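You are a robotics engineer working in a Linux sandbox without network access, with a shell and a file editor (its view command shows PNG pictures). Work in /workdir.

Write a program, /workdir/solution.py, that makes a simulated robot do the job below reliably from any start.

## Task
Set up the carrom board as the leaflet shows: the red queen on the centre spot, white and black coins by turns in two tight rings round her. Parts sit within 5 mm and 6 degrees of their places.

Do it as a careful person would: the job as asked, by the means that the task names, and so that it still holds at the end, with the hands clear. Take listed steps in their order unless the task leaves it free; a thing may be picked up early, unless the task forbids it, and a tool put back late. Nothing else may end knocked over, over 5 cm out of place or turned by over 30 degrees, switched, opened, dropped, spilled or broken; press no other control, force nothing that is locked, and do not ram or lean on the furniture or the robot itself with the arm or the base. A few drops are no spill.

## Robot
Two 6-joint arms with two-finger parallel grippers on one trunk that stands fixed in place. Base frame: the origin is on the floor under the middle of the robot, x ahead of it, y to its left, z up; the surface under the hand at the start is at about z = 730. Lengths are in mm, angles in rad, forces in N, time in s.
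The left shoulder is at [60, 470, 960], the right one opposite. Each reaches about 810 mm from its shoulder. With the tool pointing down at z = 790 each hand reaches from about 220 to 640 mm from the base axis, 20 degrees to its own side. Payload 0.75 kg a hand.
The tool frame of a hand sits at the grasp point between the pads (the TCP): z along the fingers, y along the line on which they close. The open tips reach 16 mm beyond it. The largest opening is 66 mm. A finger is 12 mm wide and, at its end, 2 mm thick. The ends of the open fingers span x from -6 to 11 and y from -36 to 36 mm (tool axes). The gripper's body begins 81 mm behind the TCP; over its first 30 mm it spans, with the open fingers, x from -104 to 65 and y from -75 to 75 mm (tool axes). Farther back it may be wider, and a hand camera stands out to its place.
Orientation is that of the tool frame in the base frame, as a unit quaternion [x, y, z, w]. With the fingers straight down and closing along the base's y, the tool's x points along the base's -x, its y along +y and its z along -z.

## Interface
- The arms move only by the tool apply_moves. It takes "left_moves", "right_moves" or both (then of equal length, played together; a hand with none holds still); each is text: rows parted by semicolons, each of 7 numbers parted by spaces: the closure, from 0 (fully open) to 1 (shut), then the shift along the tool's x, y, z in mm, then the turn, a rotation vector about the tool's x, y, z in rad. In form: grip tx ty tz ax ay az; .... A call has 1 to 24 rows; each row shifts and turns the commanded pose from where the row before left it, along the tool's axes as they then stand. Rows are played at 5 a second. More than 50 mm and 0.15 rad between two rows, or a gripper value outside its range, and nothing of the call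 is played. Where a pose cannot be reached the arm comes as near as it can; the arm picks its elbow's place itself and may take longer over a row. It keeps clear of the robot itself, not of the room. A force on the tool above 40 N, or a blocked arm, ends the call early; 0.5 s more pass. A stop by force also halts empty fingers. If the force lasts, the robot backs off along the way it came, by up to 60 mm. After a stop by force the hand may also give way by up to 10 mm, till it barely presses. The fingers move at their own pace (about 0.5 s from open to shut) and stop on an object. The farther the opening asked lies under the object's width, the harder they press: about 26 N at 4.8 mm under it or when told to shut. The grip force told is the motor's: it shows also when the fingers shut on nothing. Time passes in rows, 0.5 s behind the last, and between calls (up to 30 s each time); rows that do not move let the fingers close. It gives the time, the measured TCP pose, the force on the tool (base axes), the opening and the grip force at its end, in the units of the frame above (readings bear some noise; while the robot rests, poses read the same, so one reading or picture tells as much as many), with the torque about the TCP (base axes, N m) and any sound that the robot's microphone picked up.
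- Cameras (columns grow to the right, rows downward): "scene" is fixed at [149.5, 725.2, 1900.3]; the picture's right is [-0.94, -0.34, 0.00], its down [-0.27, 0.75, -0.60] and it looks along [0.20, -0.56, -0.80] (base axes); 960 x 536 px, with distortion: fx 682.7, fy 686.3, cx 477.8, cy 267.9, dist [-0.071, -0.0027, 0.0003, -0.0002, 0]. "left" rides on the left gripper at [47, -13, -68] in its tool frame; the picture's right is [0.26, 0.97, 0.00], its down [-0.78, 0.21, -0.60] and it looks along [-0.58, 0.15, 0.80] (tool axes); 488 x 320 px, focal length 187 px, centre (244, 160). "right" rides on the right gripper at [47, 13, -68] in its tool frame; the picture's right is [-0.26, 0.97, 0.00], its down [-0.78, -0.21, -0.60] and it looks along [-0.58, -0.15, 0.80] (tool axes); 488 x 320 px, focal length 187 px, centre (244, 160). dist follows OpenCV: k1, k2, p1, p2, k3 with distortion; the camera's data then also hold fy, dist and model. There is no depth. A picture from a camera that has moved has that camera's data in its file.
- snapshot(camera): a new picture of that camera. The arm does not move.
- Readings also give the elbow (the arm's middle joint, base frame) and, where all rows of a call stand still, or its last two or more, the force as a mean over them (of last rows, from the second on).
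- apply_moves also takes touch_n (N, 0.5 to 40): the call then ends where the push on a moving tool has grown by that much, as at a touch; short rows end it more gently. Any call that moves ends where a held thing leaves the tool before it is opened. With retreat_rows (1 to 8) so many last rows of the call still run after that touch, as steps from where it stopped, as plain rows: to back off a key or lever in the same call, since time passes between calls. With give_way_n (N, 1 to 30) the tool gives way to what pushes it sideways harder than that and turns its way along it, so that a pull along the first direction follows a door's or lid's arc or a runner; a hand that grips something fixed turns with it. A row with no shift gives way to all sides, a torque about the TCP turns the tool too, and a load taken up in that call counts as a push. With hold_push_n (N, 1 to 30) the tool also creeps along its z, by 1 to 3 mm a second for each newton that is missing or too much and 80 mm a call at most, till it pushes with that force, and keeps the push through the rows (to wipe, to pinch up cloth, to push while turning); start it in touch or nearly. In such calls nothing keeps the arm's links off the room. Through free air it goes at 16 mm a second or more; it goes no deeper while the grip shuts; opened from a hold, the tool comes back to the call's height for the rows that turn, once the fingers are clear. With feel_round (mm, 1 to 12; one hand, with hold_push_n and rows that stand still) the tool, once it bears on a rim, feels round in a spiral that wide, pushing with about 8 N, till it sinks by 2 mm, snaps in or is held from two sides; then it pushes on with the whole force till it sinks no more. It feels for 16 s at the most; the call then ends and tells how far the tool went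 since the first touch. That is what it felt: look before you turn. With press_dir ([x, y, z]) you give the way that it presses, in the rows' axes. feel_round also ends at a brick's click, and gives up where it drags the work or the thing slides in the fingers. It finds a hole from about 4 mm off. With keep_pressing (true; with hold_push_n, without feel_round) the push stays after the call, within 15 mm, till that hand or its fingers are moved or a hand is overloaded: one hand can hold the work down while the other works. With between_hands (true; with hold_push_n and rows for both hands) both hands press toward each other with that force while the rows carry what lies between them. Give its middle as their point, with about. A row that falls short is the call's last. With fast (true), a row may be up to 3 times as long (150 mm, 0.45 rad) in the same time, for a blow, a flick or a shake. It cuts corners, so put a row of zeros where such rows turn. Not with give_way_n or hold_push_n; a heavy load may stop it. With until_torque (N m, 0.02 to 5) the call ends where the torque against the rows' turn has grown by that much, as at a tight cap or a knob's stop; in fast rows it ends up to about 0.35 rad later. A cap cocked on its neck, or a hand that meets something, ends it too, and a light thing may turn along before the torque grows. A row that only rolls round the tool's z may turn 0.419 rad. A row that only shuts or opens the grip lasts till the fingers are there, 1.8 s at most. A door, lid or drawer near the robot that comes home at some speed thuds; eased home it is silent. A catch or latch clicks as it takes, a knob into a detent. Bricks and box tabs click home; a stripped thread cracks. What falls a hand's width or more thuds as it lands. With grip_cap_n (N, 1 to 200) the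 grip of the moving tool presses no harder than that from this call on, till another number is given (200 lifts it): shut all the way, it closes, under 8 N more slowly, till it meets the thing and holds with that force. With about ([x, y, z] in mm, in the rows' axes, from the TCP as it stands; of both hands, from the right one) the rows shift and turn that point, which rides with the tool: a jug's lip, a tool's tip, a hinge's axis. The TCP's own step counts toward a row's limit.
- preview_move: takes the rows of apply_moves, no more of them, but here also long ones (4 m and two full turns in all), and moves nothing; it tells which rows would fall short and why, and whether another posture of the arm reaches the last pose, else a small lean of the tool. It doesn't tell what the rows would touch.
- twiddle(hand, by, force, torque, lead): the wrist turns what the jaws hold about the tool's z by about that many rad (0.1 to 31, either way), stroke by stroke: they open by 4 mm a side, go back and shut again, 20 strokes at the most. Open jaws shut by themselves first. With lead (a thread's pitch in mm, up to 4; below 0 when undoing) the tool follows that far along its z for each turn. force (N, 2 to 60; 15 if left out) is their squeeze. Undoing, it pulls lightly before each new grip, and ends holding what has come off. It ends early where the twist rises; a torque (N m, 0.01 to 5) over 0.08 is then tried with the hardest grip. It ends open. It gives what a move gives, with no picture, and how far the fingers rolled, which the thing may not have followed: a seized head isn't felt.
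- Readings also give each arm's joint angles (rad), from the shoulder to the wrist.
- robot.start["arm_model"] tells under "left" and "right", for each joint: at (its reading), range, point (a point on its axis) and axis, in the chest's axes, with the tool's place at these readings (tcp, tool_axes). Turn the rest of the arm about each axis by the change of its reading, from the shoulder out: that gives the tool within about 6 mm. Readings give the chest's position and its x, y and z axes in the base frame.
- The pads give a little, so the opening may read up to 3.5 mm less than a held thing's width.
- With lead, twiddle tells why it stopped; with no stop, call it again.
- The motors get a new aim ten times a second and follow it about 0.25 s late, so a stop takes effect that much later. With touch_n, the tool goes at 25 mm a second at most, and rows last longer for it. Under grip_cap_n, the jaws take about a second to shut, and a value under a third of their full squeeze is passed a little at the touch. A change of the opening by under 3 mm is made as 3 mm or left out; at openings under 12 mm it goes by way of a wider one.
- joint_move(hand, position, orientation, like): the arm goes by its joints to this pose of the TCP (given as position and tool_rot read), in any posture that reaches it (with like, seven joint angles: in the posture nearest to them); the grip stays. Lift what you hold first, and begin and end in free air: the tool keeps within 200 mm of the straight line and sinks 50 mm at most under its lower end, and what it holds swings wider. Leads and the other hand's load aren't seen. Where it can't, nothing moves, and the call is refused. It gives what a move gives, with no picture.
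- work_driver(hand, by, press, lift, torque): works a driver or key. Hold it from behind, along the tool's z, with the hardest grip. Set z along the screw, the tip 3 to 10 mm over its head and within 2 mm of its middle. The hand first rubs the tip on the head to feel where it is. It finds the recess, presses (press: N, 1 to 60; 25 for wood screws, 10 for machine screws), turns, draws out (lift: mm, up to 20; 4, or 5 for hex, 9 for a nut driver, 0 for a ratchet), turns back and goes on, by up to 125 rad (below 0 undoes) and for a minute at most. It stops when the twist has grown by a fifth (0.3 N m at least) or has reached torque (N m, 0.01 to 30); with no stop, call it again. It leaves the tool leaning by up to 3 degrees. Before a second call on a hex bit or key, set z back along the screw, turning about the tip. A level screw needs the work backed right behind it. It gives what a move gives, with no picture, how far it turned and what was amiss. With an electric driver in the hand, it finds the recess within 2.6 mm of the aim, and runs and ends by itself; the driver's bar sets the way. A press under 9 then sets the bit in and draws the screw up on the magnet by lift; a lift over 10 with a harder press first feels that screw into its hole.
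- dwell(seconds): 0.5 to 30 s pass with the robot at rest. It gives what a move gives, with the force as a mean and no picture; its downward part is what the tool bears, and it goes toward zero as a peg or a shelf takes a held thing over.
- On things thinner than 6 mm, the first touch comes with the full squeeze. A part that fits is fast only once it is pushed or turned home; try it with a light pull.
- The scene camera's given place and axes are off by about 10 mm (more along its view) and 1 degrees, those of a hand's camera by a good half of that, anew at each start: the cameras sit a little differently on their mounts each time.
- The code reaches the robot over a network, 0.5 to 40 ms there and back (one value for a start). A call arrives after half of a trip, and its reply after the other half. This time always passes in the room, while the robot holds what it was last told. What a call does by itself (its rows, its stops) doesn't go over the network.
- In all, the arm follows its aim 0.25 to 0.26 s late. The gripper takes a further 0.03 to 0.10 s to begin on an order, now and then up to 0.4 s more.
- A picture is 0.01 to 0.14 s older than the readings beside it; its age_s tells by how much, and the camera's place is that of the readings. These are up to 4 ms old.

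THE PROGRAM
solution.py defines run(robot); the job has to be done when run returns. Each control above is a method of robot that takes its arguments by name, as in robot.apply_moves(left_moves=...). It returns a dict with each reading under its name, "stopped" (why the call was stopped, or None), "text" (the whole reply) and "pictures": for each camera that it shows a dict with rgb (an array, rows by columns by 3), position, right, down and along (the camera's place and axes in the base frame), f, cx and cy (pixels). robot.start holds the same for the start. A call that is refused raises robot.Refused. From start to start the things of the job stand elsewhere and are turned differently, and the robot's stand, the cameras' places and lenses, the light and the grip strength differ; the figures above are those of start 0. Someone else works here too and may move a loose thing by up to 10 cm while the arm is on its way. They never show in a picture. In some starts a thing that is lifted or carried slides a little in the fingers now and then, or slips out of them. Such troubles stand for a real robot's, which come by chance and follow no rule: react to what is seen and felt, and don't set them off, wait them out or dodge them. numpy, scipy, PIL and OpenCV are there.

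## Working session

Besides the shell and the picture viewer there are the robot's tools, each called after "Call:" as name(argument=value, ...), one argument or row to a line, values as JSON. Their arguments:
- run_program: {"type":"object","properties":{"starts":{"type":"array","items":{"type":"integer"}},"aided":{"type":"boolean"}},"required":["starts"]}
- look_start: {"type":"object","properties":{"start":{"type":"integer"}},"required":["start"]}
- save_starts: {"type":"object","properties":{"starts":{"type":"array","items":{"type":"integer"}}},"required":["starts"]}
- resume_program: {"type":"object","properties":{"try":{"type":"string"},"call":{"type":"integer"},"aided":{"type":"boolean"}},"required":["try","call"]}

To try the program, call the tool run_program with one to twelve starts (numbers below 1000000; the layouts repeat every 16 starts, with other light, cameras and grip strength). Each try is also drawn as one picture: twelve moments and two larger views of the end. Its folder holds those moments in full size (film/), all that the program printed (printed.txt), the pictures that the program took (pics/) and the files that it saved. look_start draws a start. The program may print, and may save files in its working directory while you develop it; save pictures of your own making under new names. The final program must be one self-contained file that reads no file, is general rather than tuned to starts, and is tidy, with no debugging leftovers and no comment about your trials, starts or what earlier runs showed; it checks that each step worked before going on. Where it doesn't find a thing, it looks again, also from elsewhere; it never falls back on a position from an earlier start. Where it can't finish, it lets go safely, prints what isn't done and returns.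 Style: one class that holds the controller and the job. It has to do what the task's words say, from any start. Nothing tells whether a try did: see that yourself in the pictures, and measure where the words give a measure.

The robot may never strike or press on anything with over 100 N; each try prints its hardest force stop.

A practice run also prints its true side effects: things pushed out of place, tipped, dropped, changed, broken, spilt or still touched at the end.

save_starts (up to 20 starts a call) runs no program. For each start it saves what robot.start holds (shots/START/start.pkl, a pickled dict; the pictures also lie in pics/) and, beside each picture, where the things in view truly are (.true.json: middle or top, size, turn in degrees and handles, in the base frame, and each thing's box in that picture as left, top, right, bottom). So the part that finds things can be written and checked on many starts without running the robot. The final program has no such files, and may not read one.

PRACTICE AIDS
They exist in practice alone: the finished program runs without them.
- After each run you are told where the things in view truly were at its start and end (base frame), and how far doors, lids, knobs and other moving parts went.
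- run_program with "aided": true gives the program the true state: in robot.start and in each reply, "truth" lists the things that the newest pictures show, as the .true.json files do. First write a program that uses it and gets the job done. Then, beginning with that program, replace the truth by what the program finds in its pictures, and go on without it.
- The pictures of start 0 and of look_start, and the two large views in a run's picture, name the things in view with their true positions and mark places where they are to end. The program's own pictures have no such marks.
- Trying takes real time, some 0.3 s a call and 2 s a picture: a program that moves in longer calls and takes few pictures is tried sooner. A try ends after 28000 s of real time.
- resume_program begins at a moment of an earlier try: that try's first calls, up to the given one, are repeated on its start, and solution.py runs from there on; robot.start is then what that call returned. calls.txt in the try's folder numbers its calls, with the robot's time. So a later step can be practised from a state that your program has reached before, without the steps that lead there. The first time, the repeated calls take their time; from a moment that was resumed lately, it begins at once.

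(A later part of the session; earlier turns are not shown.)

```bash
cd /workdir/src; ls -la; cat mk.sh; wc -l p1.py p2.py p3.py p4.py dbg.py; cat p1.py
```

```text
total 116
drwxr-xr-x  3 agent agent  4096 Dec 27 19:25 .
drwxr-xr-x 10 agent agent  4096 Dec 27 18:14 ..
-rw-r--r--  1 agent agent  4096 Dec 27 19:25 dbg.py
-rw-r--r--  1 agent agent   321 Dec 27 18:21 ed.py
-rwxr-xr-x  1 agent agent   156 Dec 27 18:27 lg.sh
-rwxr-xr-x  1 agent agent   261 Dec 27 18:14 mk.sh
drwxr-xr-x  2 agent agent  4096 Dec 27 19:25 old
-rw-r--r--  1 agent agent 13094 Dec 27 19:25 p1.py
-rw-r--r--  1 agent agent 13877 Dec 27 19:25 p2.py
-rw-r--r--  1 agent agent 11508 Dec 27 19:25 p3.py
-rw-r--r--  1 agent agent 21884 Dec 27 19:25 p4.py
-rw-r--r--  1 agent agent  2167 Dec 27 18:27 pic.py
-rw-r--r--  1 agent agent   836 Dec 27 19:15 st.py
-rw-r--r--  1 agent agent  2336 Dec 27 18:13 t1.py
-rw-r--r--  1 agent agent   978 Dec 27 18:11 t2.py
-rw-r--r--  1 agent agent  1264 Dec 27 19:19 x1.py
#!/bin/bash
# mk.sh [limit|final]
cd /workdir/src
if [ "$1" = final ]; then cat p1.py p2.py p3.py p4.py > ../solution.py
else (cat p1.py p2.py p3.py p4.py dbg.py; echo "LIMIT=${1:-99999}") > ../solution.py; fi
python3 -m py_compile ../solution.py && echo built
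  301 p1.py
  250 p2.py
  233 p3.py
  428 p4.py
   71 dbg.py
 1283 total
"""Set up a carrom board: the queen in the centre, two rings of coins round her.

All places are in the board's frame (mm): the origin on the centre spot, x away
from the robot, z up.  The hand cameras find their pose from the marks printed
on the board, which corrects the joint readings.  The left hand brings the coins
on its side to the board.  The right hand sets each coin down a little short of
its place and pushes it home slowly, as coins glide on the board.  The pattern
is inspected after every coin, and one that is off is drawn back by its top.
"""
from collections import Counter
from types import SimpleNamespace

import cv2
import numpy as np
from scipy.spatial.transform import Rotation

HANDS = ("left", "right")
SIDE = {"left": -1, "right": 1}
JOINTS = [0, 1, 3, 4, 5, 6]          # the third of the seven readings is no joint
WAIST, SHOULDER, ELBOW, FOREARM, WRIST = range(5)
FULL_OPEN = 66.0
WRIST_TO_TCP = 199.7
REACH = 588.0                        # shoulder to wrist, with the elbow still bent
LEAST_TILT, MOST_TILT = 0.33, 0.69   # of the fingers from the vertical
TRAVEL_HEIGHT = 42.0
PICK_OPENING, NARROW_OPENING = 44.0, 14.0
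GRIP_OFFSET, PUSH_OFFSET = 5.5, 23.5     # of a coin's middle ahead of the heel
STAND_FRONT, STAND_TOP = 215.0, 850.0    # the robot's stand with a margin, base frame
HEEL = np.array([-6.2, 0.0, 17.0])   # lowest edge of the leaning fingers, tool axes

RADIUS, THICKNESS = 15.0, 8.0        # of a coin
PITCH = 30.8                         # between neighbours in the pattern
FRAME_INNER, FRAME_OUTER, FRAME_TOP = 220.0, 250.0, 14.0
TRAY_FLOOR = -8.0
POCKETS = np.array([(x, y) for x in (-198, 198) for y in (-198, 198)], float)
RED_DOTS = np.array([(0, 0)] + [(sx * x, sy * y) for x, y in ((154, 124), (124, 154))
                                for sx in (-1, 1) for sy in (-1, 1)], float)
BLACK_LINE, RED_LINE, RED_EDGE = range(3)

LAY_BEARING = np.pi / 3              # along a row of the pattern, so the fingers pass between its coins
RING_ROAD = 115.0                    # radius on which coins are carried round the pattern
RELAYS = np.array([(-135, 90, 0), (-90, 140, 0), (-160, 35, 0), (-35, 160, 0), (-160, -25, 0)], float)
PARKING = {"left": np.array([-110.0, 350.0, 90.0]), "right": np.array([-70.0, -260.0, 90.0])}
CALIBRATION = {"left": [(-110, 110, 70), (-70, 120, 60), (-120, 130, 140), (-100, 110, 60), (-160, 60, 80),
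                        (-20, 190, 90)],
               "right": [(-40, -110, 60), (-110, -20, 60), (-60, -60, 130), (-110, 100, 60), (-140, -150, 60),
                         (40, -170, 70)]}
LOOKOUTS = np.array([(x, y, 0) for x in (-60, -180) for y in (-480, -330, -130, 60, 200, 330, 480)]
                    + [(70, y, 0) for y in (-480, -330, -150, 180, 330, 480)] + [(-270, -60, 0)], float)

# Rows of the estimated state: per arm the joint offsets, the camera's shift on
# its mount and the joints' play in the present pose; then the robot's base.
OFFSET, MOUNT, PLAY = ({"left": k, "right": k + 3} for k in range(3))
BASE = 6
ARM_SIGMA = [[0.02, 0.025, 0.03, 0.04, 0.04, 0.04], [0.012] * 3 + [7.0] * 3,
             [0.0007, 0.001, 0.001, 0.0015, 0.0015, 0.0015]]
BASE_SIGMA = [1e-5, 1e-5, 0.5, 300.0, 300.0, 1.5]


def turn(vector):
    return cv2.Rodrigues(np.asarray(vector, float))[0]


def rotation_vector(matrix):
    skew = np.array([matrix[2, 1] - matrix[1, 2], matrix[0, 2] - matrix[2, 0], matrix[1, 0] - matrix[0, 1]]) / 2
    sine = np.linalg.norm(skew) + 1e-12
    return skew / sine * np.arctan2(sine, (np.trace(matrix) - 1) / 2)


def pose(position, rotation):
    result = np.eye(4)
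    result[:3, :3], result[:3, 3] = rotation, position
    return result


def pose_from_axes(position, axes):
    return pose(position, Rotation.from_matrix(np.transpose(axes)).as_matrix())


def shifted(frame, step):
    """The frame, turned by step[:3] and shifted by step[3:]."""
    return pose(frame[:3, 3] + step[3:], turn(step[:3]) @ frame[:3, :3])


def step_between(start, end):
    return np.r_[rotation_vector(end[:3, :3] @ start[:3, :3].T), end[:3, 3] - start[:3, 3]]


def transform(frame, points):
    return np.asarray(points, float) @ frame[:3, :3].T + frame[:3, 3]


def heading(angle):
    """Level unit vectors."""
    return np.stack([np.cos(angle), np.sin(angle), np.zeros_like(angle, float)], -1)


def at_height(xy, z):
    xy = np.asarray(xy, float)[..., :2]
    return np.concatenate([xy, np.full(xy.shape[:-1] + (1,), z)], -1)


def distance(a, b):
    """Level distance."""
    return np.linalg.norm(np.asarray(a)[..., :2] - np.asarray(b)[..., :2], axis=-1)


def distance_from_way(point, start, end):
    """Level distance from the straight way between two points."""
    way = (end - start)[:2]
    return distance(point, start[:2] + way * np.clip((point - start)[:2] @ way / (way @ way + 1e-9), 0, 1))


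def off_centre(point):
    """The distance from the centre as the square frame measures it."""
    return np.abs(np.asarray(point)[..., :2]).max(-1)


def project(view, camera, points):
    local = (np.asarray(points, float) - camera[:3, 3]) @ camera[:3, :3]
    return view.focal * local[..., :2] / np.maximum(local[..., 2:], 1.0) + view.centre


def on_plane(view, pixels, z):
    rays = at_height((pixels - view.centre) / view.focal, 1.0) @ view.camera[:3, :3].T
    return view.camera[:3, 3] + rays * (z - view.camera[2, 3]) / np.minimum(rays[..., 2:], -1e-3)


def sample(image, pixels):
    pixels = np.asarray(pixels, np.float32)
    return cv2.remap(image, pixels.reshape(-1, pixels.shape[-2], 2), None,
                     cv2.INTER_LINEAR).reshape(pixels.shape[:-1] + image.shape[2:])


def robust_fit(residuals, x, information, scale, noise):
    """Gauss-Newton against a zero-mean prior, blind to residuals well over scale."""
    for _ in range(4):
        errors = residuals(x)
        jacobian = np.stack([residuals(x + d) - errors for d in 1e-4 * np.eye(len(x))], 1) / 1e-4
        weights = (noise * (1 + (errors / scale) ** 2)) ** -2
        total = jacobian.T @ (weights[:, None] * jacobian) + information
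        x = x - np.linalg.solve(total, jacobian.T @ (weights * errors) + information @ x)
    return x, total, residuals(x)


def board_marks():
    """Points on the printed marks, each with its outward normal and its kind."""
    marks = []

    def circle(centre, radius, kind, count):
        normals = heading((np.arange(count) + 0.5) * 2 * np.pi / count)
        marks.append((at_height(centre, 0) + radius * normals, normals, np.full(count, kind)))

    def line(start, end, angle, count):
        marks.append((at_height(np.linspace(start, end, count), 0),
                      heading(np.full(count, angle)), np.full(count, BLACK_LINE)))

    circle((0, 0), 81.35, BLACK_LINE, 180)
    circle((0, 0), 77.0, RED_LINE, 120)
    for dot in RED_DOTS[1:]:
        circle(dot, 8.45, RED_EDGE, 14)
    for k in range(4):
        angle = k * np.pi / 2
        quarter = turn([0, 0, angle])[:2, :2]
        for x in (142, 166):
            line(quarter @ (x, -106), quarter @ (x, 106), angle, 44)
        line(quarter @ (112, 112), quarter @ (160, 160), angle - np.pi / 4, 16)
        circle(quarter @ (93.9, 93.9), 16.65, BLACK_LINE, 24)
    return [np.concatenate(part) for part in zip(*marks)]


def pattern():
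    """The places of the leaflet, in the order of laying: from the far side to the near."""
    places = [("red", np.zeros(3))]
    for k in range(6):
        angle = k * np.pi / 3
        places += [("black" if k % 2 else "white", PITCH * heading(angle)),
                   ("white", 2 * PITCH * heading(angle)),
                   ("black", np.sqrt(3) * PITCH * heading(angle + np.pi / 6))]
    places.sort(key=lambda place: (-round(place[1] @ heading(LAY_BEARING)), np.linalg.norm(place[1])))
    return [SimpleNamespace(kind=kind, at=at, repairs=0) for kind, at in places]


def new_coin(kind, at, support, upright=False):
    """A coin as far as it is known: at is the middle of its underside, or of its foot if it is upright."""
    return SimpleNamespace(kind=kind, at=at, support=support, upright=upright, failures=0)


class Interrupted(Exception):
    """A step was cut short and has to be begun anew."""


class Unfinished(Exception):
    """The job cannot go on."""


class Carrom:
    """Controller and job."""

    def __init__(self, robot):
        self.robot = robot
        self.reading = robot.start
        self.model = robot.start["arm_model"]
        self.chest = np.array(robot.start["chest position"], float)
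        self.marks, self.mark_normals, self.mark_kinds = board_marks()
        self.state = np.zeros((7, 6))
        self.covariance = np.diag(np.ravel(ARM_SIGMA * 2 + [BASE_SIGMA]) ** 2)
        self.state[BASE, 3:] = -550.0, 100.0, -744.0
        self.flange, self.nominal_mount = {}, {}
        for hand in HANDS:
            picture = robot.start["pictures"][hand]
            self.flange[hand] = pose_from_axes(self.model[hand]["tcp"], self.model[hand]["tool_axes"])
            camera = pose_from_axes(picture["position"], [picture[axis] for axis in ("right", "down", "along")])
            self.nominal_mount[hand] = np.linalg.inv(self.forward(hand, self.joints(hand))) @ camera
        self.places, self.coins, self.queen_laid = pattern(), [], False
        self.stock = Counter(place.kind for place in self.places)
        self.last_seen = {kind: np.zeros(3) for kind in self.stock}
        self.calibrated, self.active = [], "right"
        self.aim = {hand: self.joints(hand) for hand in HANDS}
        self.way = {hand: np.ones(6) for hand in HANDS}
        self.extra_lag = {hand: np.zeros((2, 6)) for hand in HANDS}
        self.command = dict.fromkeys(HANDS)
        self.opening = dict.fromkeys(HANDS, FULL_OPEN)
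        self.held = dict.fromkeys(HANDS)

    # ---- Where the hands truly are

    def joints(self, hand):
        return np.array(self.reading[hand + "_joint angles"], float)[JOINTS]

    def true_joints(self, hand):
        return self.joints(hand) + self.state[OFFSET[hand]] + self.state[PLAY[hand]]

    def width(self, hand):
        return self.reading[hand + "_grip_width"]

    def forward(self, hand, angles):
        """The tool's pose in the base frame at these joint angles."""
        model = self.model[hand]
        frame = pose(self.chest, np.eye(3))
        for angle, joint in zip(angles, JOINTS):
            point = np.array(model["point"][joint])
            rotation = turn(np.array(model["axis"][joint]) * (angle - model["at"][joint]))
            frame = frame @ pose(point - rotation @ point, rotation)
        return frame @ self.flange[hand]

    def base(self):
        return shifted(np.eye(4), self.state[BASE])

    def tool(self, hand, angles=None):
        return self.base() @ self.forward(hand, self.true_joints(hand) if angles is None else angles)

    def heel(self, hand, angles=None):
        return transform(self.tool(hand, angles), HEEL)

    def mount(self, hand):
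        return shifted(self.nominal_mount[hand], self.state[MOUNT[hand]])

    def camera(self, hand):
        return self.tool(hand) @ self.mount(hand)

    def loosen(self, row, sigma):
        """Forget how well one row of the state is known."""
        rows = slice(6 * row, 6 * row + 6)
        self.covariance[rows] = self.covariance[:, rows] = 0
        self.covariance[rows, rows] = np.diag(np.square(sigma))

    def fuse(self, view, predict, match, reaches, least):
        """Kalman update from points of known place that are found in a picture.

        predict() is the camera's pose by the state; match(camera, reach) gives
        the points, their pixels and the directions along which these hold.
        The update is made only if at least so many of them agree.
        """
        prior, state = predict(), self.state
        columns = []
        for nudge in 1e-4 * np.eye(state.size):
            self.state = state + nudge.reshape(state.shape)
            columns.append(step_between(prior, predict()) / 1e-4)
        self.state = state
        jacobian = np.transpose(columns)
        spread = jacobian @ self.covariance @ jacobian.T
        information, step = np.linalg.inv(spread), np.zeros(6)
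        for reach in reaches:
            points, pixels, normals = match(shifted(prior, step), reach)
            if len(points) < least:
                return False
            scale = max(0.4, reach / 4)
            step, total, errors = robust_fit(
                lambda x: ((project(view, shifted(prior, x), points) - pixels) * normals).sum(1),
                step, information, scale, min(2 * scale, 2.0))
        if (np.abs(errors) < 1.75 * scale).sum() < max(least, len(errors) / 2):
            return False
        gain = self.covariance @ jacobian.T @ information
        for _ in range(3):
            missing = step_between(predict(), shifted(prior, step))
            self.state = self.state + (gain @ missing).reshape(state.shape)
        self.covariance = self.covariance - gain @ (spread - np.linalg.inv(total)) @ gain.T
        self.covariance = (self.covariance + self.covariance.T) / 2
        return True
```

```bash
cd /workdir/src; cat p2.py
```

```text
    # ---- Seeing the board and the fingers

    def picture(self, hand):
        """A new picture, as maps of the features that marks and coins show in."""
        shot = self.robot.snapshot(camera=hand)["pictures"][hand]
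        image = cv2.GaussianBlur(np.float32(shot["rgb"]), (0, 0), 0.7) + 4
        red, green, blue = cv2.split(image)
        ground = cv2.morphologyEx(image, cv2.MORPH_CLOSE, np.ones((7, 7), np.uint8))
        wood = cv2.erode(np.uint8((ground[..., 0] > 55) & (ground[..., 1] > 0.6 * ground[..., 0])), None)
        ink = (1 - image / ground) * wood[..., None]
        redness = (red - green) / (red + green + 20)
        warmth = (red - blue) / max(np.percentile(red - blue, 85), 30)
        view = SimpleNamespace(
            hand=hand, image=image, focal=shot["f"], centre=np.array([shot["cx"], shot["cy"]]),
            camera=self.camera(hand), on_board=False, redness=redness,
            black_ink=ink[..., 0], red_ink=1.5 * np.maximum(ink[..., 1] - ink[..., 0], 0),
            likeness={"white": np.log(blue + 10), "red": 1.5 * redness, "black": -warmth})
        view.clear = self.clear_of_fingers(view)
        return view

    def clear_of_fingers(self, view):
        """Mask of the pixels that the hand's own fingers do not hide."""
        hulls = ([(-6, 5.5, 1, 16.5), (-14, 14, 22, -30), (-20, 12, 34, -62)],
                 [(-14, 18, 30, -38), (-14, 20, 40, -62)])
        mask = np.ones(view.image.shape[:2], np.uint8)
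        for side in (-1, 1):
            for hull in hulls:
                corners = [(x, side * (self.width(view.hand) / 2 + y), z)
                           for back, front, thick, z in hull for x in (back, front) for y in (0, thick)]
                pixels = np.clip(project(view, self.mount(view.hand), corners), -3000, 3000)
                cv2.fillConvexPoly(mask, cv2.convexHull(np.int32(pixels.round())), 0)
        mask[[0, -1]] = mask[:, [0, -1]] = 0
        return np.float32(cv2.erode(mask, np.ones((5, 5), np.uint8)))

    @staticmethod
    def cross_sections(view, camera, points, normals, reach):
        """Short rows of pixels across a level curve: the pixels, their normals, the rows."""
        pixels = project(view, camera, points)
        along = project(view, camera, points + 0.3 * np.cross((0, 0, 1), normals)) - pixels
        across = along[:, ::-1] * (-1, 1) / (np.linalg.norm(along, axis=1, keepdims=True) + 1e-9)
        offsets = np.arange(-reach - 1, reach + 1.01, 0.5)
        return across, pixels[:, None] + offsets[:, None] * across[:, None]

    @staticmethod
    def peaks(rows, values, least):
        """The best peak of each row, the middle being favoured: its pixel and whether it counts."""
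        count = values.shape[1]
        favour = np.exp(-0.5 * np.linspace(-1, 1, count) ** 2)
        inner = values[:, 1:-1]
        is_peak = (inner >= values[:, :-2]) & (inner >= values[:, 2:])
        best = np.argmax(inner * is_peak * favour[1:-1], 1) + 1
        row = np.arange(len(values))
        before, top, after = (values[row, best + k] for k in (-1, 0, 1))
        fraction = np.clip(0.5 * (before - after) / np.minimum(before - 2 * top + after, -1e-6), -1, 1)
        pixels = rows[row, best] + fraction[:, None] * (rows[:, 1] - rows[:, 0])
        return pixels, is_peak[row, best - 1] & (top > least)

    def match_marks(self, view, camera, reach):
        seen = sample(view.clear, project(view, camera, self.marks)) > 0.5
        for coin in self.coins:
            seen &= distance(self.marks, coin.at) > RADIUS + 4
        if not seen.any():
            return [], [], []
        points, kinds = self.marks[seen], self.mark_kinds[seen]
        across, rows = self.cross_sections(view, camera, points, self.mark_normals[seen], reach)
        normal = across[:, None]

        def smooth(image, shift=0.0):
            return sum(sample(image, rows + shift * normal + k * normal[..., ::-1] * (1, -1))
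                       for k in (-1, 0, 1)) / 3

        edge = (smooth(view.redness, -1) - smooth(view.redness, 1)) * (smooth(view.redness, -2.5) > 0.3)
        values = np.choose(kinds[:, None], [smooth(view.black_ink), smooth(view.red_ink), edge])
        pixels, found = self.peaks(rows, values, 0.07)
        return points[found], pixels[found], across[found]

    def track_board(self, view, reaches, least):
        view.on_board = self.fuse(view, lambda: self.camera(view.hand),
                                  lambda camera, reach: self.match_marks(view, camera, reach), reaches, least)
        view.camera = self.camera(view.hand)
        return view.on_board

    def look(self, hand):
        """A new picture, with the hand's pose corrected by the marks that it shows."""
        view = self.picture(hand)
        if not self.track_board(view, (5, 3, 2), 40):
            self.track_board(view, (14, 9, 6, 4, 2, 2), 60)
        return view

    def find_board(self, view, least):
        """Find the board anywhere in a picture: roughly by its red dots, then by all marks."""
        _, _, boxes, pixels = cv2.connectedComponentsWithStats(np.uint8(view.redness * view.clear > 0.3))
        pixels = pixels[1:][boxes[1:, cv2.CC_STAT_AREA] >= 10]
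        blobs = on_plane(view, pixels, 0.0)[:, :2]
        best, points, found = 0.0, [], []
        for yaw in np.linspace(-0.6, 0.6, 25):
            dots = RED_DOTS @ turn([0, 0, yaw])[:2, :2].T
            for shift in (blobs[:, None] - dots).reshape(-1, 2):
                gaps = distance((dots + shift)[:, None], blobs)
                score = np.exp(-0.5 * (gaps.min(1) / 12) ** 2).sum() - np.hypot(*shift) / 400 - abs(yaw)
                if score > best:
                    near = gaps.min(1) < 22
                    best, points, found = score, at_height(RED_DOTS[near], 0), pixels[gaps.argmin(1)[near]]
        if len(points) < least:
            return False
        pairs = np.repeat(points, 2, 0), np.repeat(found, 2, 0), np.tile(np.eye(2), (len(points), 1))
        saved = self.state.copy(), self.covariance.copy()
        if (self.fuse(view, lambda: self.camera(view.hand), lambda *_: pairs, (400, 60, 16, 10), 2 * least)
                and self.track_board(view, (10, 6, 4, 2, 2), 90)):
            return True
        self.state, self.covariance = saved
        return False

    def fingertip_edges(self, view, side):
        """The two edges that a fingertip shows against the board, for fuse."""
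        corners = np.array([(5.0, side * (self.width(view.hand) / 2 + thick), 16.0) for thick in (2, 0)])
        origin = project(view, self.mount(view.hand), corners[1]) - (45, 40)
        red = view.image[..., 0]
        patch = sample(red, origin + np.stack(np.meshgrid(*[np.arange(0, 90, 0.25)] * 2), -1))
        dark = cv2.threshold(np.uint8(np.minimum(patch, 160)), 0, 1, cv2.THRESH_BINARY_INV | cv2.THRESH_OTSU)[1]
        dark = cv2.morphologyEx(dark, cv2.MORPH_OPEN, cv2.getStructuringElement(cv2.MORPH_ELLIPSE, (11, 11)))
        labels = cv2.connectedComponents(dark)[1]
        border = labels[:, 0 if side < 0 else -1]
        if not border.any():
            return []
        finger = np.uint8(labels == np.bincount(border[border > 0]).argmax())
        outline = max(cv2.findContours(finger, cv2.RETR_EXTERNAL, cv2.CHAIN_APPROX_NONE)[0], key=len)[:, 0]
        outline = origin + np.roll(outline, -np.argmax(outline @ (-0.6 * side, -0.8)), 0) / 4
        if len(outline) < 200:
            return []
        front, end = sorted((outline[16:60], outline[-60:-16]), key=lambda edge: -side * edge[:, 0].mean())
        edges = []
        for corner, edge in zip(corners, (front, end[np.linalg.norm(end - outline[0], axis=1) < 12])):
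            if len(edge) < 10:
                continue
            normal = np.linalg.svd(edge - edge.mean(0))[2][1]
            rows = edge[:, None] + np.arange(-3, 3.01, 0.5)[:, None] * normal
            edge = self.peaks(rows, np.abs(sample(red, rows + normal / 2) - sample(red, rows - normal / 2)), 0)[0]
            edges.append((corner, edge.mean(0), np.linalg.svd(edge - edge.mean(0))[2][1]))
        return edges

    def fit_mount(self, view, edges):
        """Find how the camera sits on the hand from the fingertips' edges."""
        found = [np.array(part) for part in zip(*edges)]
        return len(edges) >= 10 and self.fuse(view, lambda: self.mount(view.hand), lambda *_: found,
                                              (200, 20, 8, 4, 2.4), 9)

    # ---- Seeing coins

    @staticmethod
    def coin_outline(kind, at, eye):
        """Points of the coin's outline as seen from eye: a white one shows only its top's rim."""
        normals = heading(np.arange(60) * np.pi / 30)
        if kind == "white":
            return at + 14.3 * normals + (0, 0, 7.3), normals
        rounding = 1.5
        rim = at + (14.4 - rounding) * normals
        slant = ((eye - rim) * normals).sum(1) / (eye[2] - at[2] - THICKNESS / 2)
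        bulge = (normals - slant[:, None] * (0, 0, 1)) / np.hypot(1, slant)[:, None]
        return rim + rounding * bulge + np.where(slant > 0, rounding, THICKNESS - rounding)[:, None] * (0, 0, 1), normals

    def fit_coin(self, view, kind, guess, height_sigma=0.3, slack=3.0):
        """The coin of this kind within about slack of guess (its underside's middle), or None."""
        eye, likeness = view.camera[:3, 3], view.likeness[kind]
        information, shift = np.diag(np.array([10.0, 10.0, height_sigma]) ** -2), np.zeros(3)
        for reach in (max(3, slack * view.focal / np.linalg.norm(eye - guess)), 3, 2):
            points, normals = self.coin_outline(kind, guess + shift, eye)
            across, rows = self.cross_sections(view, view.camera, points, normals, reach)
            clear = sample(view.clear, rows) > 0.5
            drop = sample(likeness, rows - across[:, None]) - sample(likeness, rows + across[:, None])
            pixels, found = self.peaks(rows, drop * clear, 0.06)
            visible = clear[:, clear.shape[1] // 2]
            found &= visible
            if found.sum() < 15:
                return None
            points, pixels, across = points[found] - shift, pixels[found], across[found]
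            scale = max(0.6, reach / 3)
            shift, _, errors = robust_fit(
                lambda x: ((project(view, view.camera, points + x) - pixels) * across).sum(1),
                shift, information, scale, 1.5 * scale)
        agree = (np.abs(errors) < 1).sum()
        at = guess + shift
        if agree < max(15, 0.5 * visible.sum()) or self.colour(view, at) != kind:
            return None
        return new_coin(kind, at, agree / len(visible))

    def colour(self, view, at):
        """The kind of coin that the colours at this place speak for."""
        spokes = heading(np.arange(24) * np.pi / 12)

        def colours(radii, z):
            pixels = project(view, view.camera, at + np.vstack([r * spokes for r in radii]) + (0, 0, z))
            return sample(view.image, pixels)[sample(view.clear, pixels) > 0.5]

        inside = colours((3, 6, 9, 12), THICKNESS)
        if len(inside) < 20:
            return None
        red, green, blue = np.median(inside, 0)
        if red > 1.8 * green and red > 50:
            return "red"
        around = colours((22, 30, 45, 70, 100), 0)
        around = around[(around[:, 0] > 50) & (around[:, 0] < 1.7 * around[:, 1]) & (around[:, 0] > 1.25 * around[:, 2])]
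        if len(around) < 8:
            return None
        if red < 0.55 * np.median(around[:, 0]) and red - blue < 0.3 * np.median(around[:, 0] - around[:, 2]):
            return "black"
        if red > 0.5 * np.median(around[:, 0]) and blue / red > 1.1 * np.percentile(around[:, 2] / around[:, 0], 30):
            return "white"
        return None

    @staticmethod
    def floor_level(xy):
        """The height that a coin is likely to lie at."""
        out = off_centre(xy)
        return 0.0 if out < FRAME_INNER else FRAME_TOP if out < FRAME_OUTER else TRAY_FLOOR

    def find_coins(self, view, middle, span):
        """All coins that the picture shows within span of middle."""
        steps = np.arange(-span - 20, span + 21.0)
        grid = at_height(np.stack(np.meshgrid(steps, steps), -1) + middle[:2], self.floor_level(middle) + 6)
        pixels = project(view, view.camera, grid)
        clear = cv2.erode(sample(view.clear, pixels), None)
        dx, dy = np.meshgrid(*[np.arange(-19.0, 20)] * 2)
        radius = np.hypot(dx, dy) + 1e-6
        ring = np.exp(-0.5 * ((radius - RADIUS) / 1.2) ** 2)
        ring /= ring.sum()
        visible = cv2.filter2D(clear, -1, ring)
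        coins = []
        for kind, likeness in view.likeness.items():
            gy, gx = np.gradient(cv2.GaussianBlur(sample(likeness, pixels), (0, 0), 0.8))
            weight = clear / (np.hypot(gx, gy) + 0.03)
            score = -(cv2.filter2D(gx * weight, -1, ring * dx / radius)
                      + cv2.filter2D(gy * weight, -1, ring * dy / radius)) / np.maximum(visible, 0.6)
            for top in grid[(score > 0.2) & (score == cv2.dilate(score, np.ones((15, 15))))]:
                level = self.floor_level(top)
                guess = at_height(on_plane(view, project(view, view.camera, top), level + 6), level)
                if distance(guess, POCKETS).min() < 14 or guess[0] > FRAME_OUTER:
                    continue
                coin = self.fit_coin(view, kind, guess, 0.3 if level == 0 else 4.0)
                if coin and kind == "red" and distance(coin.at, (0, 0)) < 8 and not self.queen_laid:
                    continue
                if coin and distance(coin.at, middle) < span:
                    coins.append(coin)
        coins.sort(key=lambda coin: -coin.support)
        return [coin for k, coin in enumerate(coins)
                if all(distance(coin.at, other.at) > 22 for other in coins[:k])]

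    def find_patches(self, view, kind):
        return []
```

```bash
cd /workdir/src; cat p3.py
```

```text
    # ---- Moving

    @staticmethod
    def orientation(bearing, tilt):
        """Fingers leaning towards bearing, the camera on their far side."""
        return turn([0, 0, bearing]) @ turn([0, np.pi - tilt, 0]) @ turn([0, 0, np.pi])

    def stance(self, hand, angles=None):
        """The hand's pose as x, y, z of its heel, bearing and tilt."""
        tool = self.tool(hand, angles)
        return np.r_[transform(tool, HEEL), np.arctan2(tool[0, 1], -tool[1, 1]), np.arccos(-tool[2, 2])]

    def tool_at(self, stance):
        rotation = self.orientation(*stance[3:])
        return pose(stance[:3] - rotation @ HEEL, rotation)

    def shoulder(self, hand):
        return transform(self.base(), self.chest + self.model[hand]["point"][1])

    def azimuth(self, hand, point):
        way = point[:2] - self.shoulder(hand)[:2]
        return np.arctan2(way[1], way[0])

    def stretch(self, hand, stance):
        """How far the wrist would be from the shoulder."""
        return np.linalg.norm(transform(self.tool_at(stance), (0, 0, -WRIST_TO_TCP)) - self.shoulder(hand))

    def least_tilt(self, hand, point, bearing):
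        """The least tilt at which the hand reaches a coin at this point, or None."""
        for tilt in np.arange(LEAST_TILT, MOST_TILT + 1e-3, 0.01):
            heel = point - GRIP_OFFSET * heading(bearing)
            if self.stretch(hand, np.r_[heel, bearing, tilt]) < REACH:
                return tilt
        return None

    def easy_bearing(self, hand, point):
        """Close in, the fingers lean across the arm, or they would line up with the forearm."""
        across = np.interp(distance(point, self.shoulder(hand)), (280, 600), (1.05, 0.35))
        return self.azimuth(hand, point) + SIDE[hand] * across

    def easy_stance(self, hand, point, tilt=0.0):
        """A stance at this point with the wrist well within its range."""
        bearing = self.easy_bearing(hand, point)
        return np.r_[point, bearing, max(tilt, self.least_tilt(hand, point, bearing) or MOST_TILT)]

    @staticmethod
    def descend_error(error, angles, free):
        """Damped Newton steps on the free joints."""
        angles = np.array(angles, float)
        for _ in range(40):
            now = error(angles)
            if np.abs(now).max() < 0.02:
                break
            jacobian = np.stack([error(angles + d) - now for d in 1e-5 * np.eye(6)[free]], 1) / 1e-5
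            step = np.linalg.solve(jacobian.T @ jacobian + 4 * np.eye(len(free)), jacobian.T @ now)
            angles[free] -= step * min(1, 0.3 / np.abs(step).max())
        return angles

    def solve(self, hand, stance, seed=(0.3, 0.3, 1.5, 0.2, 1.0, 2.6)):
        """The true joint angles for a stance, drawn in if it is out of reach."""
        goal = self.tool_at(stance)
        outward = transform(goal, (0, 0, -WRIST_TO_TCP)) - self.shoulder(hand)
        goal[:3, 3] -= outward * max(0, 1 - (REACH + 3) / np.linalg.norm(outward))
        return self.descend_error(
            lambda angles: step_between(goal, self.tool(hand, angles)) * (200, 200, 200, 1, 1, 1),
            seed, list(range(6)))

    def swing(self, hand, angles, point, keep_shoulder=False):
        """The angles that bring the heel to a point nearby with the fewest and smoothest joints."""
        outward = WRIST if abs(angles[FOREARM]) < 0.5 and angles[ELBOW] < 1.6 else ELBOW
        free = [WAIST, outward] if keep_shoulder else [WAIST, outward, SHOULDER]
        return self.descend_error(lambda q: (self.heel(hand, q) - point)[:len(free)], angles, free)

    def lag(self, hand, angles, way):
        """How far each joint's aim must lie from where friction and load will let it stop.

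        A joint that is to stand still is aimed at the middle of its slack,
        but for the shoulder, whose slack is too wide to cross for nothing.
        """
        lever = distance(self.heel(hand, angles), self.shoulder(hand)) / 500
        rising = np.array([2.5, -5, -2, 3.5, 3.5, 3.5]) / 1000 + self.extra_lag[hand][0]
        falling = np.array([-2.5, -12 - 31 * lever, -13, -3.5, -3.5, -3.5]) / 1000 + self.extra_lag[hand][1]
        still = (rising + falling) / 2
        still[SHOULDER] = rising[SHOULDER] - 0.006
        return np.select([way > 0, way < 0], [rising, falling], still)

    def rows_to(self, hand, goal):
        """Rows that take the commanded pose to goal."""
        step = step_between(self.command[hand], goal)
        count = int(max(np.linalg.norm(step[:3]) / 0.14, np.linalg.norm(step[3:]) / 48)) + 1
        rows = []
        for _ in range(count):
            axes = self.command[hand][:3, :3]
            rows.append(np.r_[step[3:] @ axes, step[:3] @ axes] / count)
            self.command[hand] = shifted(self.command[hand], step / count)
        return rows

    def take_reading(self, hand, reading):
        moved = np.abs(np.array(reading[hand + "_joint angles"])[JOINTS] - self.joints(hand)).max()
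        self.reading = reading
        self.state[PLAY[hand]] = 0
        self.loosen(PLAY[hand], ARM_SIGMA[2])
        rows = np.arange(6) + 6 * OFFSET[hand]
        self.covariance[rows, rows] += (0.0015 * moved) ** 2

    def order(self, hand, control, **arguments):
        """Use one of the robot's controls; if it is refused or stopped, the commanded pose is lost."""
        try:
            self.take_reading(hand, control(**arguments))
            trouble = self.reading["stopped"]
        except self.robot.Refused as refusal:
            trouble = refusal
        if trouble:
            self.command[hand] = None
            raise Interrupted(f"the {hand} arm: {trouble}")

    def play(self, hand, rows):
        closure = 1 - self.opening[hand] / FULL_OPEN
        lines = [" ".join(f"{value:.6f}" for value in (closure, *row)) for row in rows]
        for first in range(0, len(lines), 24):
            self.order(hand, self.robot.apply_moves, **{hand + "_moves": ";".join(lines[first:first + 24])})

    def drive(self, hand, path, learn=True):
        """Run through these true joint angles, each joint aimed past its friction."""
        here = self.true_joints(hand)
        offset = here - self.joints(hand)
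        rows, travel = [], np.zeros(6)
        for angles in path:
            move = angles - here
            way = np.sign(move) * (np.abs(move) > 2e-4)
            usual = self.lag(hand, angles, way)
            same = way == self.way[hand]
            local = self.aim[hand] - (here - offset) - self.lag(hand, here, self.way[hand])
            local = np.where(same | (way == 0), local, np.clip(local, -0.004, 0.004))
            self.aim[hand] = angles - offset + usual + np.exp(-np.abs(move) / 0.02) * local
            rows += self.rows_to(hand, self.forward(hand, self.aim[hand]))
            self.way[hand], here, travel = way, angles, move + same * travel
        self.play(hand, rows + [np.zeros(6)])
        if learn:
            surprise = np.clip(self.aim[hand] - self.joints(hand) - usual, -0.008, 0.008)
            self.extra_lag[hand] += 0.15 * surprise * [travel > 0.015, travel < -0.015]

    @staticmethod
    def divided(start, end, step):
        count = int(np.max(np.abs(end - start) / step)) + 1
        return list(np.linspace(start, end, count + 1)[1:])

    def route(self, hand, stances):
        """Joint angles along straight lines through these stances."""
        path, here = [self.true_joints(hand)], self.stance(hand)
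        for stance in stances:
            for between in self.divided(here, stance, np.array([28, 28, 15, 0.1, 0.08])):
                path += self.divided(path[-1], self.solve(hand, between, path[-1]), 0.11)
            here = stance
        return path[1:]

    def over(self, hand, stance):
        """Stances that lead to this one at a height clear of the frame."""
        here = self.stance(hand)
        start, end = here.copy(), stance.copy()
        start[2], end[2] = max(here[2], TRAVEL_HEIGHT), max(stance[2], TRAVEL_HEIGHT)
        return [start] * int(here[2] < TRAVEL_HEIGHT - 12) + [end] + [stance] * int(stance[2] < TRAVEL_HEIGHT)

    def travel(self, hand, stance):
        self.drive(hand, self.route(hand, self.over(hand, stance)))

    def arrive(self, hand, way, stance, short, height):
        """Follow a way and end short of a stance and above it, where nudges can take over."""
        path = self.route(hand, way)
        point = stance[:3] - short * heading(stance[3]) + (0, 0, height)
        goal = self.swing(hand, self.solve(hand, stance, path[-1]), point)
        self.drive(hand, path + self.divided(path[-1], goal, 0.05))

    def approach(self, hand, stance, short, height):
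        """Arrive from above."""
        above = stance + np.r_[(0, 0, height + 16) - (short + 8) * heading(stance[3]), 0, 0]
        self.arrive(hand, self.over(hand, above), stance, short, height)

    def nudge(self, hand, point, pace=0.025, learn=True):
        """A short, exact move of the heel; the shoulder is spared a slight rise, as it sticks."""
        here = self.true_joints(hand)
        goal = self.swing(hand, here, point)
        if -0.005 < goal[SHOULDER] - here[SHOULDER] < 0:
            goal = self.swing(hand, here, point, keep_shoulder=True)
        self.drive(hand, self.divided(here, goal, pace), learn)

    def withdraw(self, hand, short, height):
        """Draw the hand up and back, after taking up the shoulder's slack."""
        here, stance = self.true_joints(hand), self.stance(hand)
        path = [here - slack * np.eye(6)[SHOULDER] for slack in (0.001, 0.002)]
        for fraction in (0.06, 0.13, 0.22, 0.35, 0.6, 1):
            point = stance[:3] + fraction * (-short * heading(stance[3]) + (0, 0, height))
            path.append(self.swing(hand, path[-1], point))
        self.drive(hand, path)

    def set_opening(self, hand, opening):
        self.opening[hand] = opening
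        self.play(hand, [np.zeros(6)] * 2)

    def jump(self, hand, stance):
        """Go to a stance by the joints, which also sets the commanded pose anew."""
        angles = self.solve(hand, stance) - self.state[OFFSET[hand]]
        goal = self.forward(hand, angles)
        self.order(hand, self.robot.joint_move, hand=hand, position=goal[:3, 3].tolist(),
                   orientation=Rotation.from_matrix(goal[:3, :3]).as_quat().tolist(),
                   like=np.insert(angles, 2, 0).tolist())
        self.command[hand], self.aim[hand], self.way[hand] = goal, angles, np.zeros(6)

    def rise(self, hand):
        """Go straight up from wherever a step broke off."""
        if self.command[hand] is not None:
            self.withdraw(hand, 0, max(5, TRAVEL_HEIGHT - self.heel(hand)[2]))
            return
        self.command[hand] = self.forward(hand, self.joints(hand))
        rows = []
        for _ in range(4):
            rows += self.rows_to(hand, shifted(self.command[hand], np.array([0, 0, 0, 0, 0, 20.0])))
        self.play(hand, rows)
        self.jump(hand, self.easy_stance(hand, at_height(self.heel(hand), max(self.heel(hand)[2], 80))))

    def use(self, hand):
        """Give this hand the board to itself."""
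        other = HANDS[hand == "left"]
        if other in self.calibrated:
            self.park(other)
        self.active = hand

    def park(self, hand):
        if distance(self.heel(hand), PARKING[hand]) > 30 and SIDE[hand] * self.heel(hand)[1] > -300 \
                or self.heel(hand)[2] < 60:
            self.active = hand
            self.travel(hand, self.easy_stance(hand, PARKING[hand]))
```

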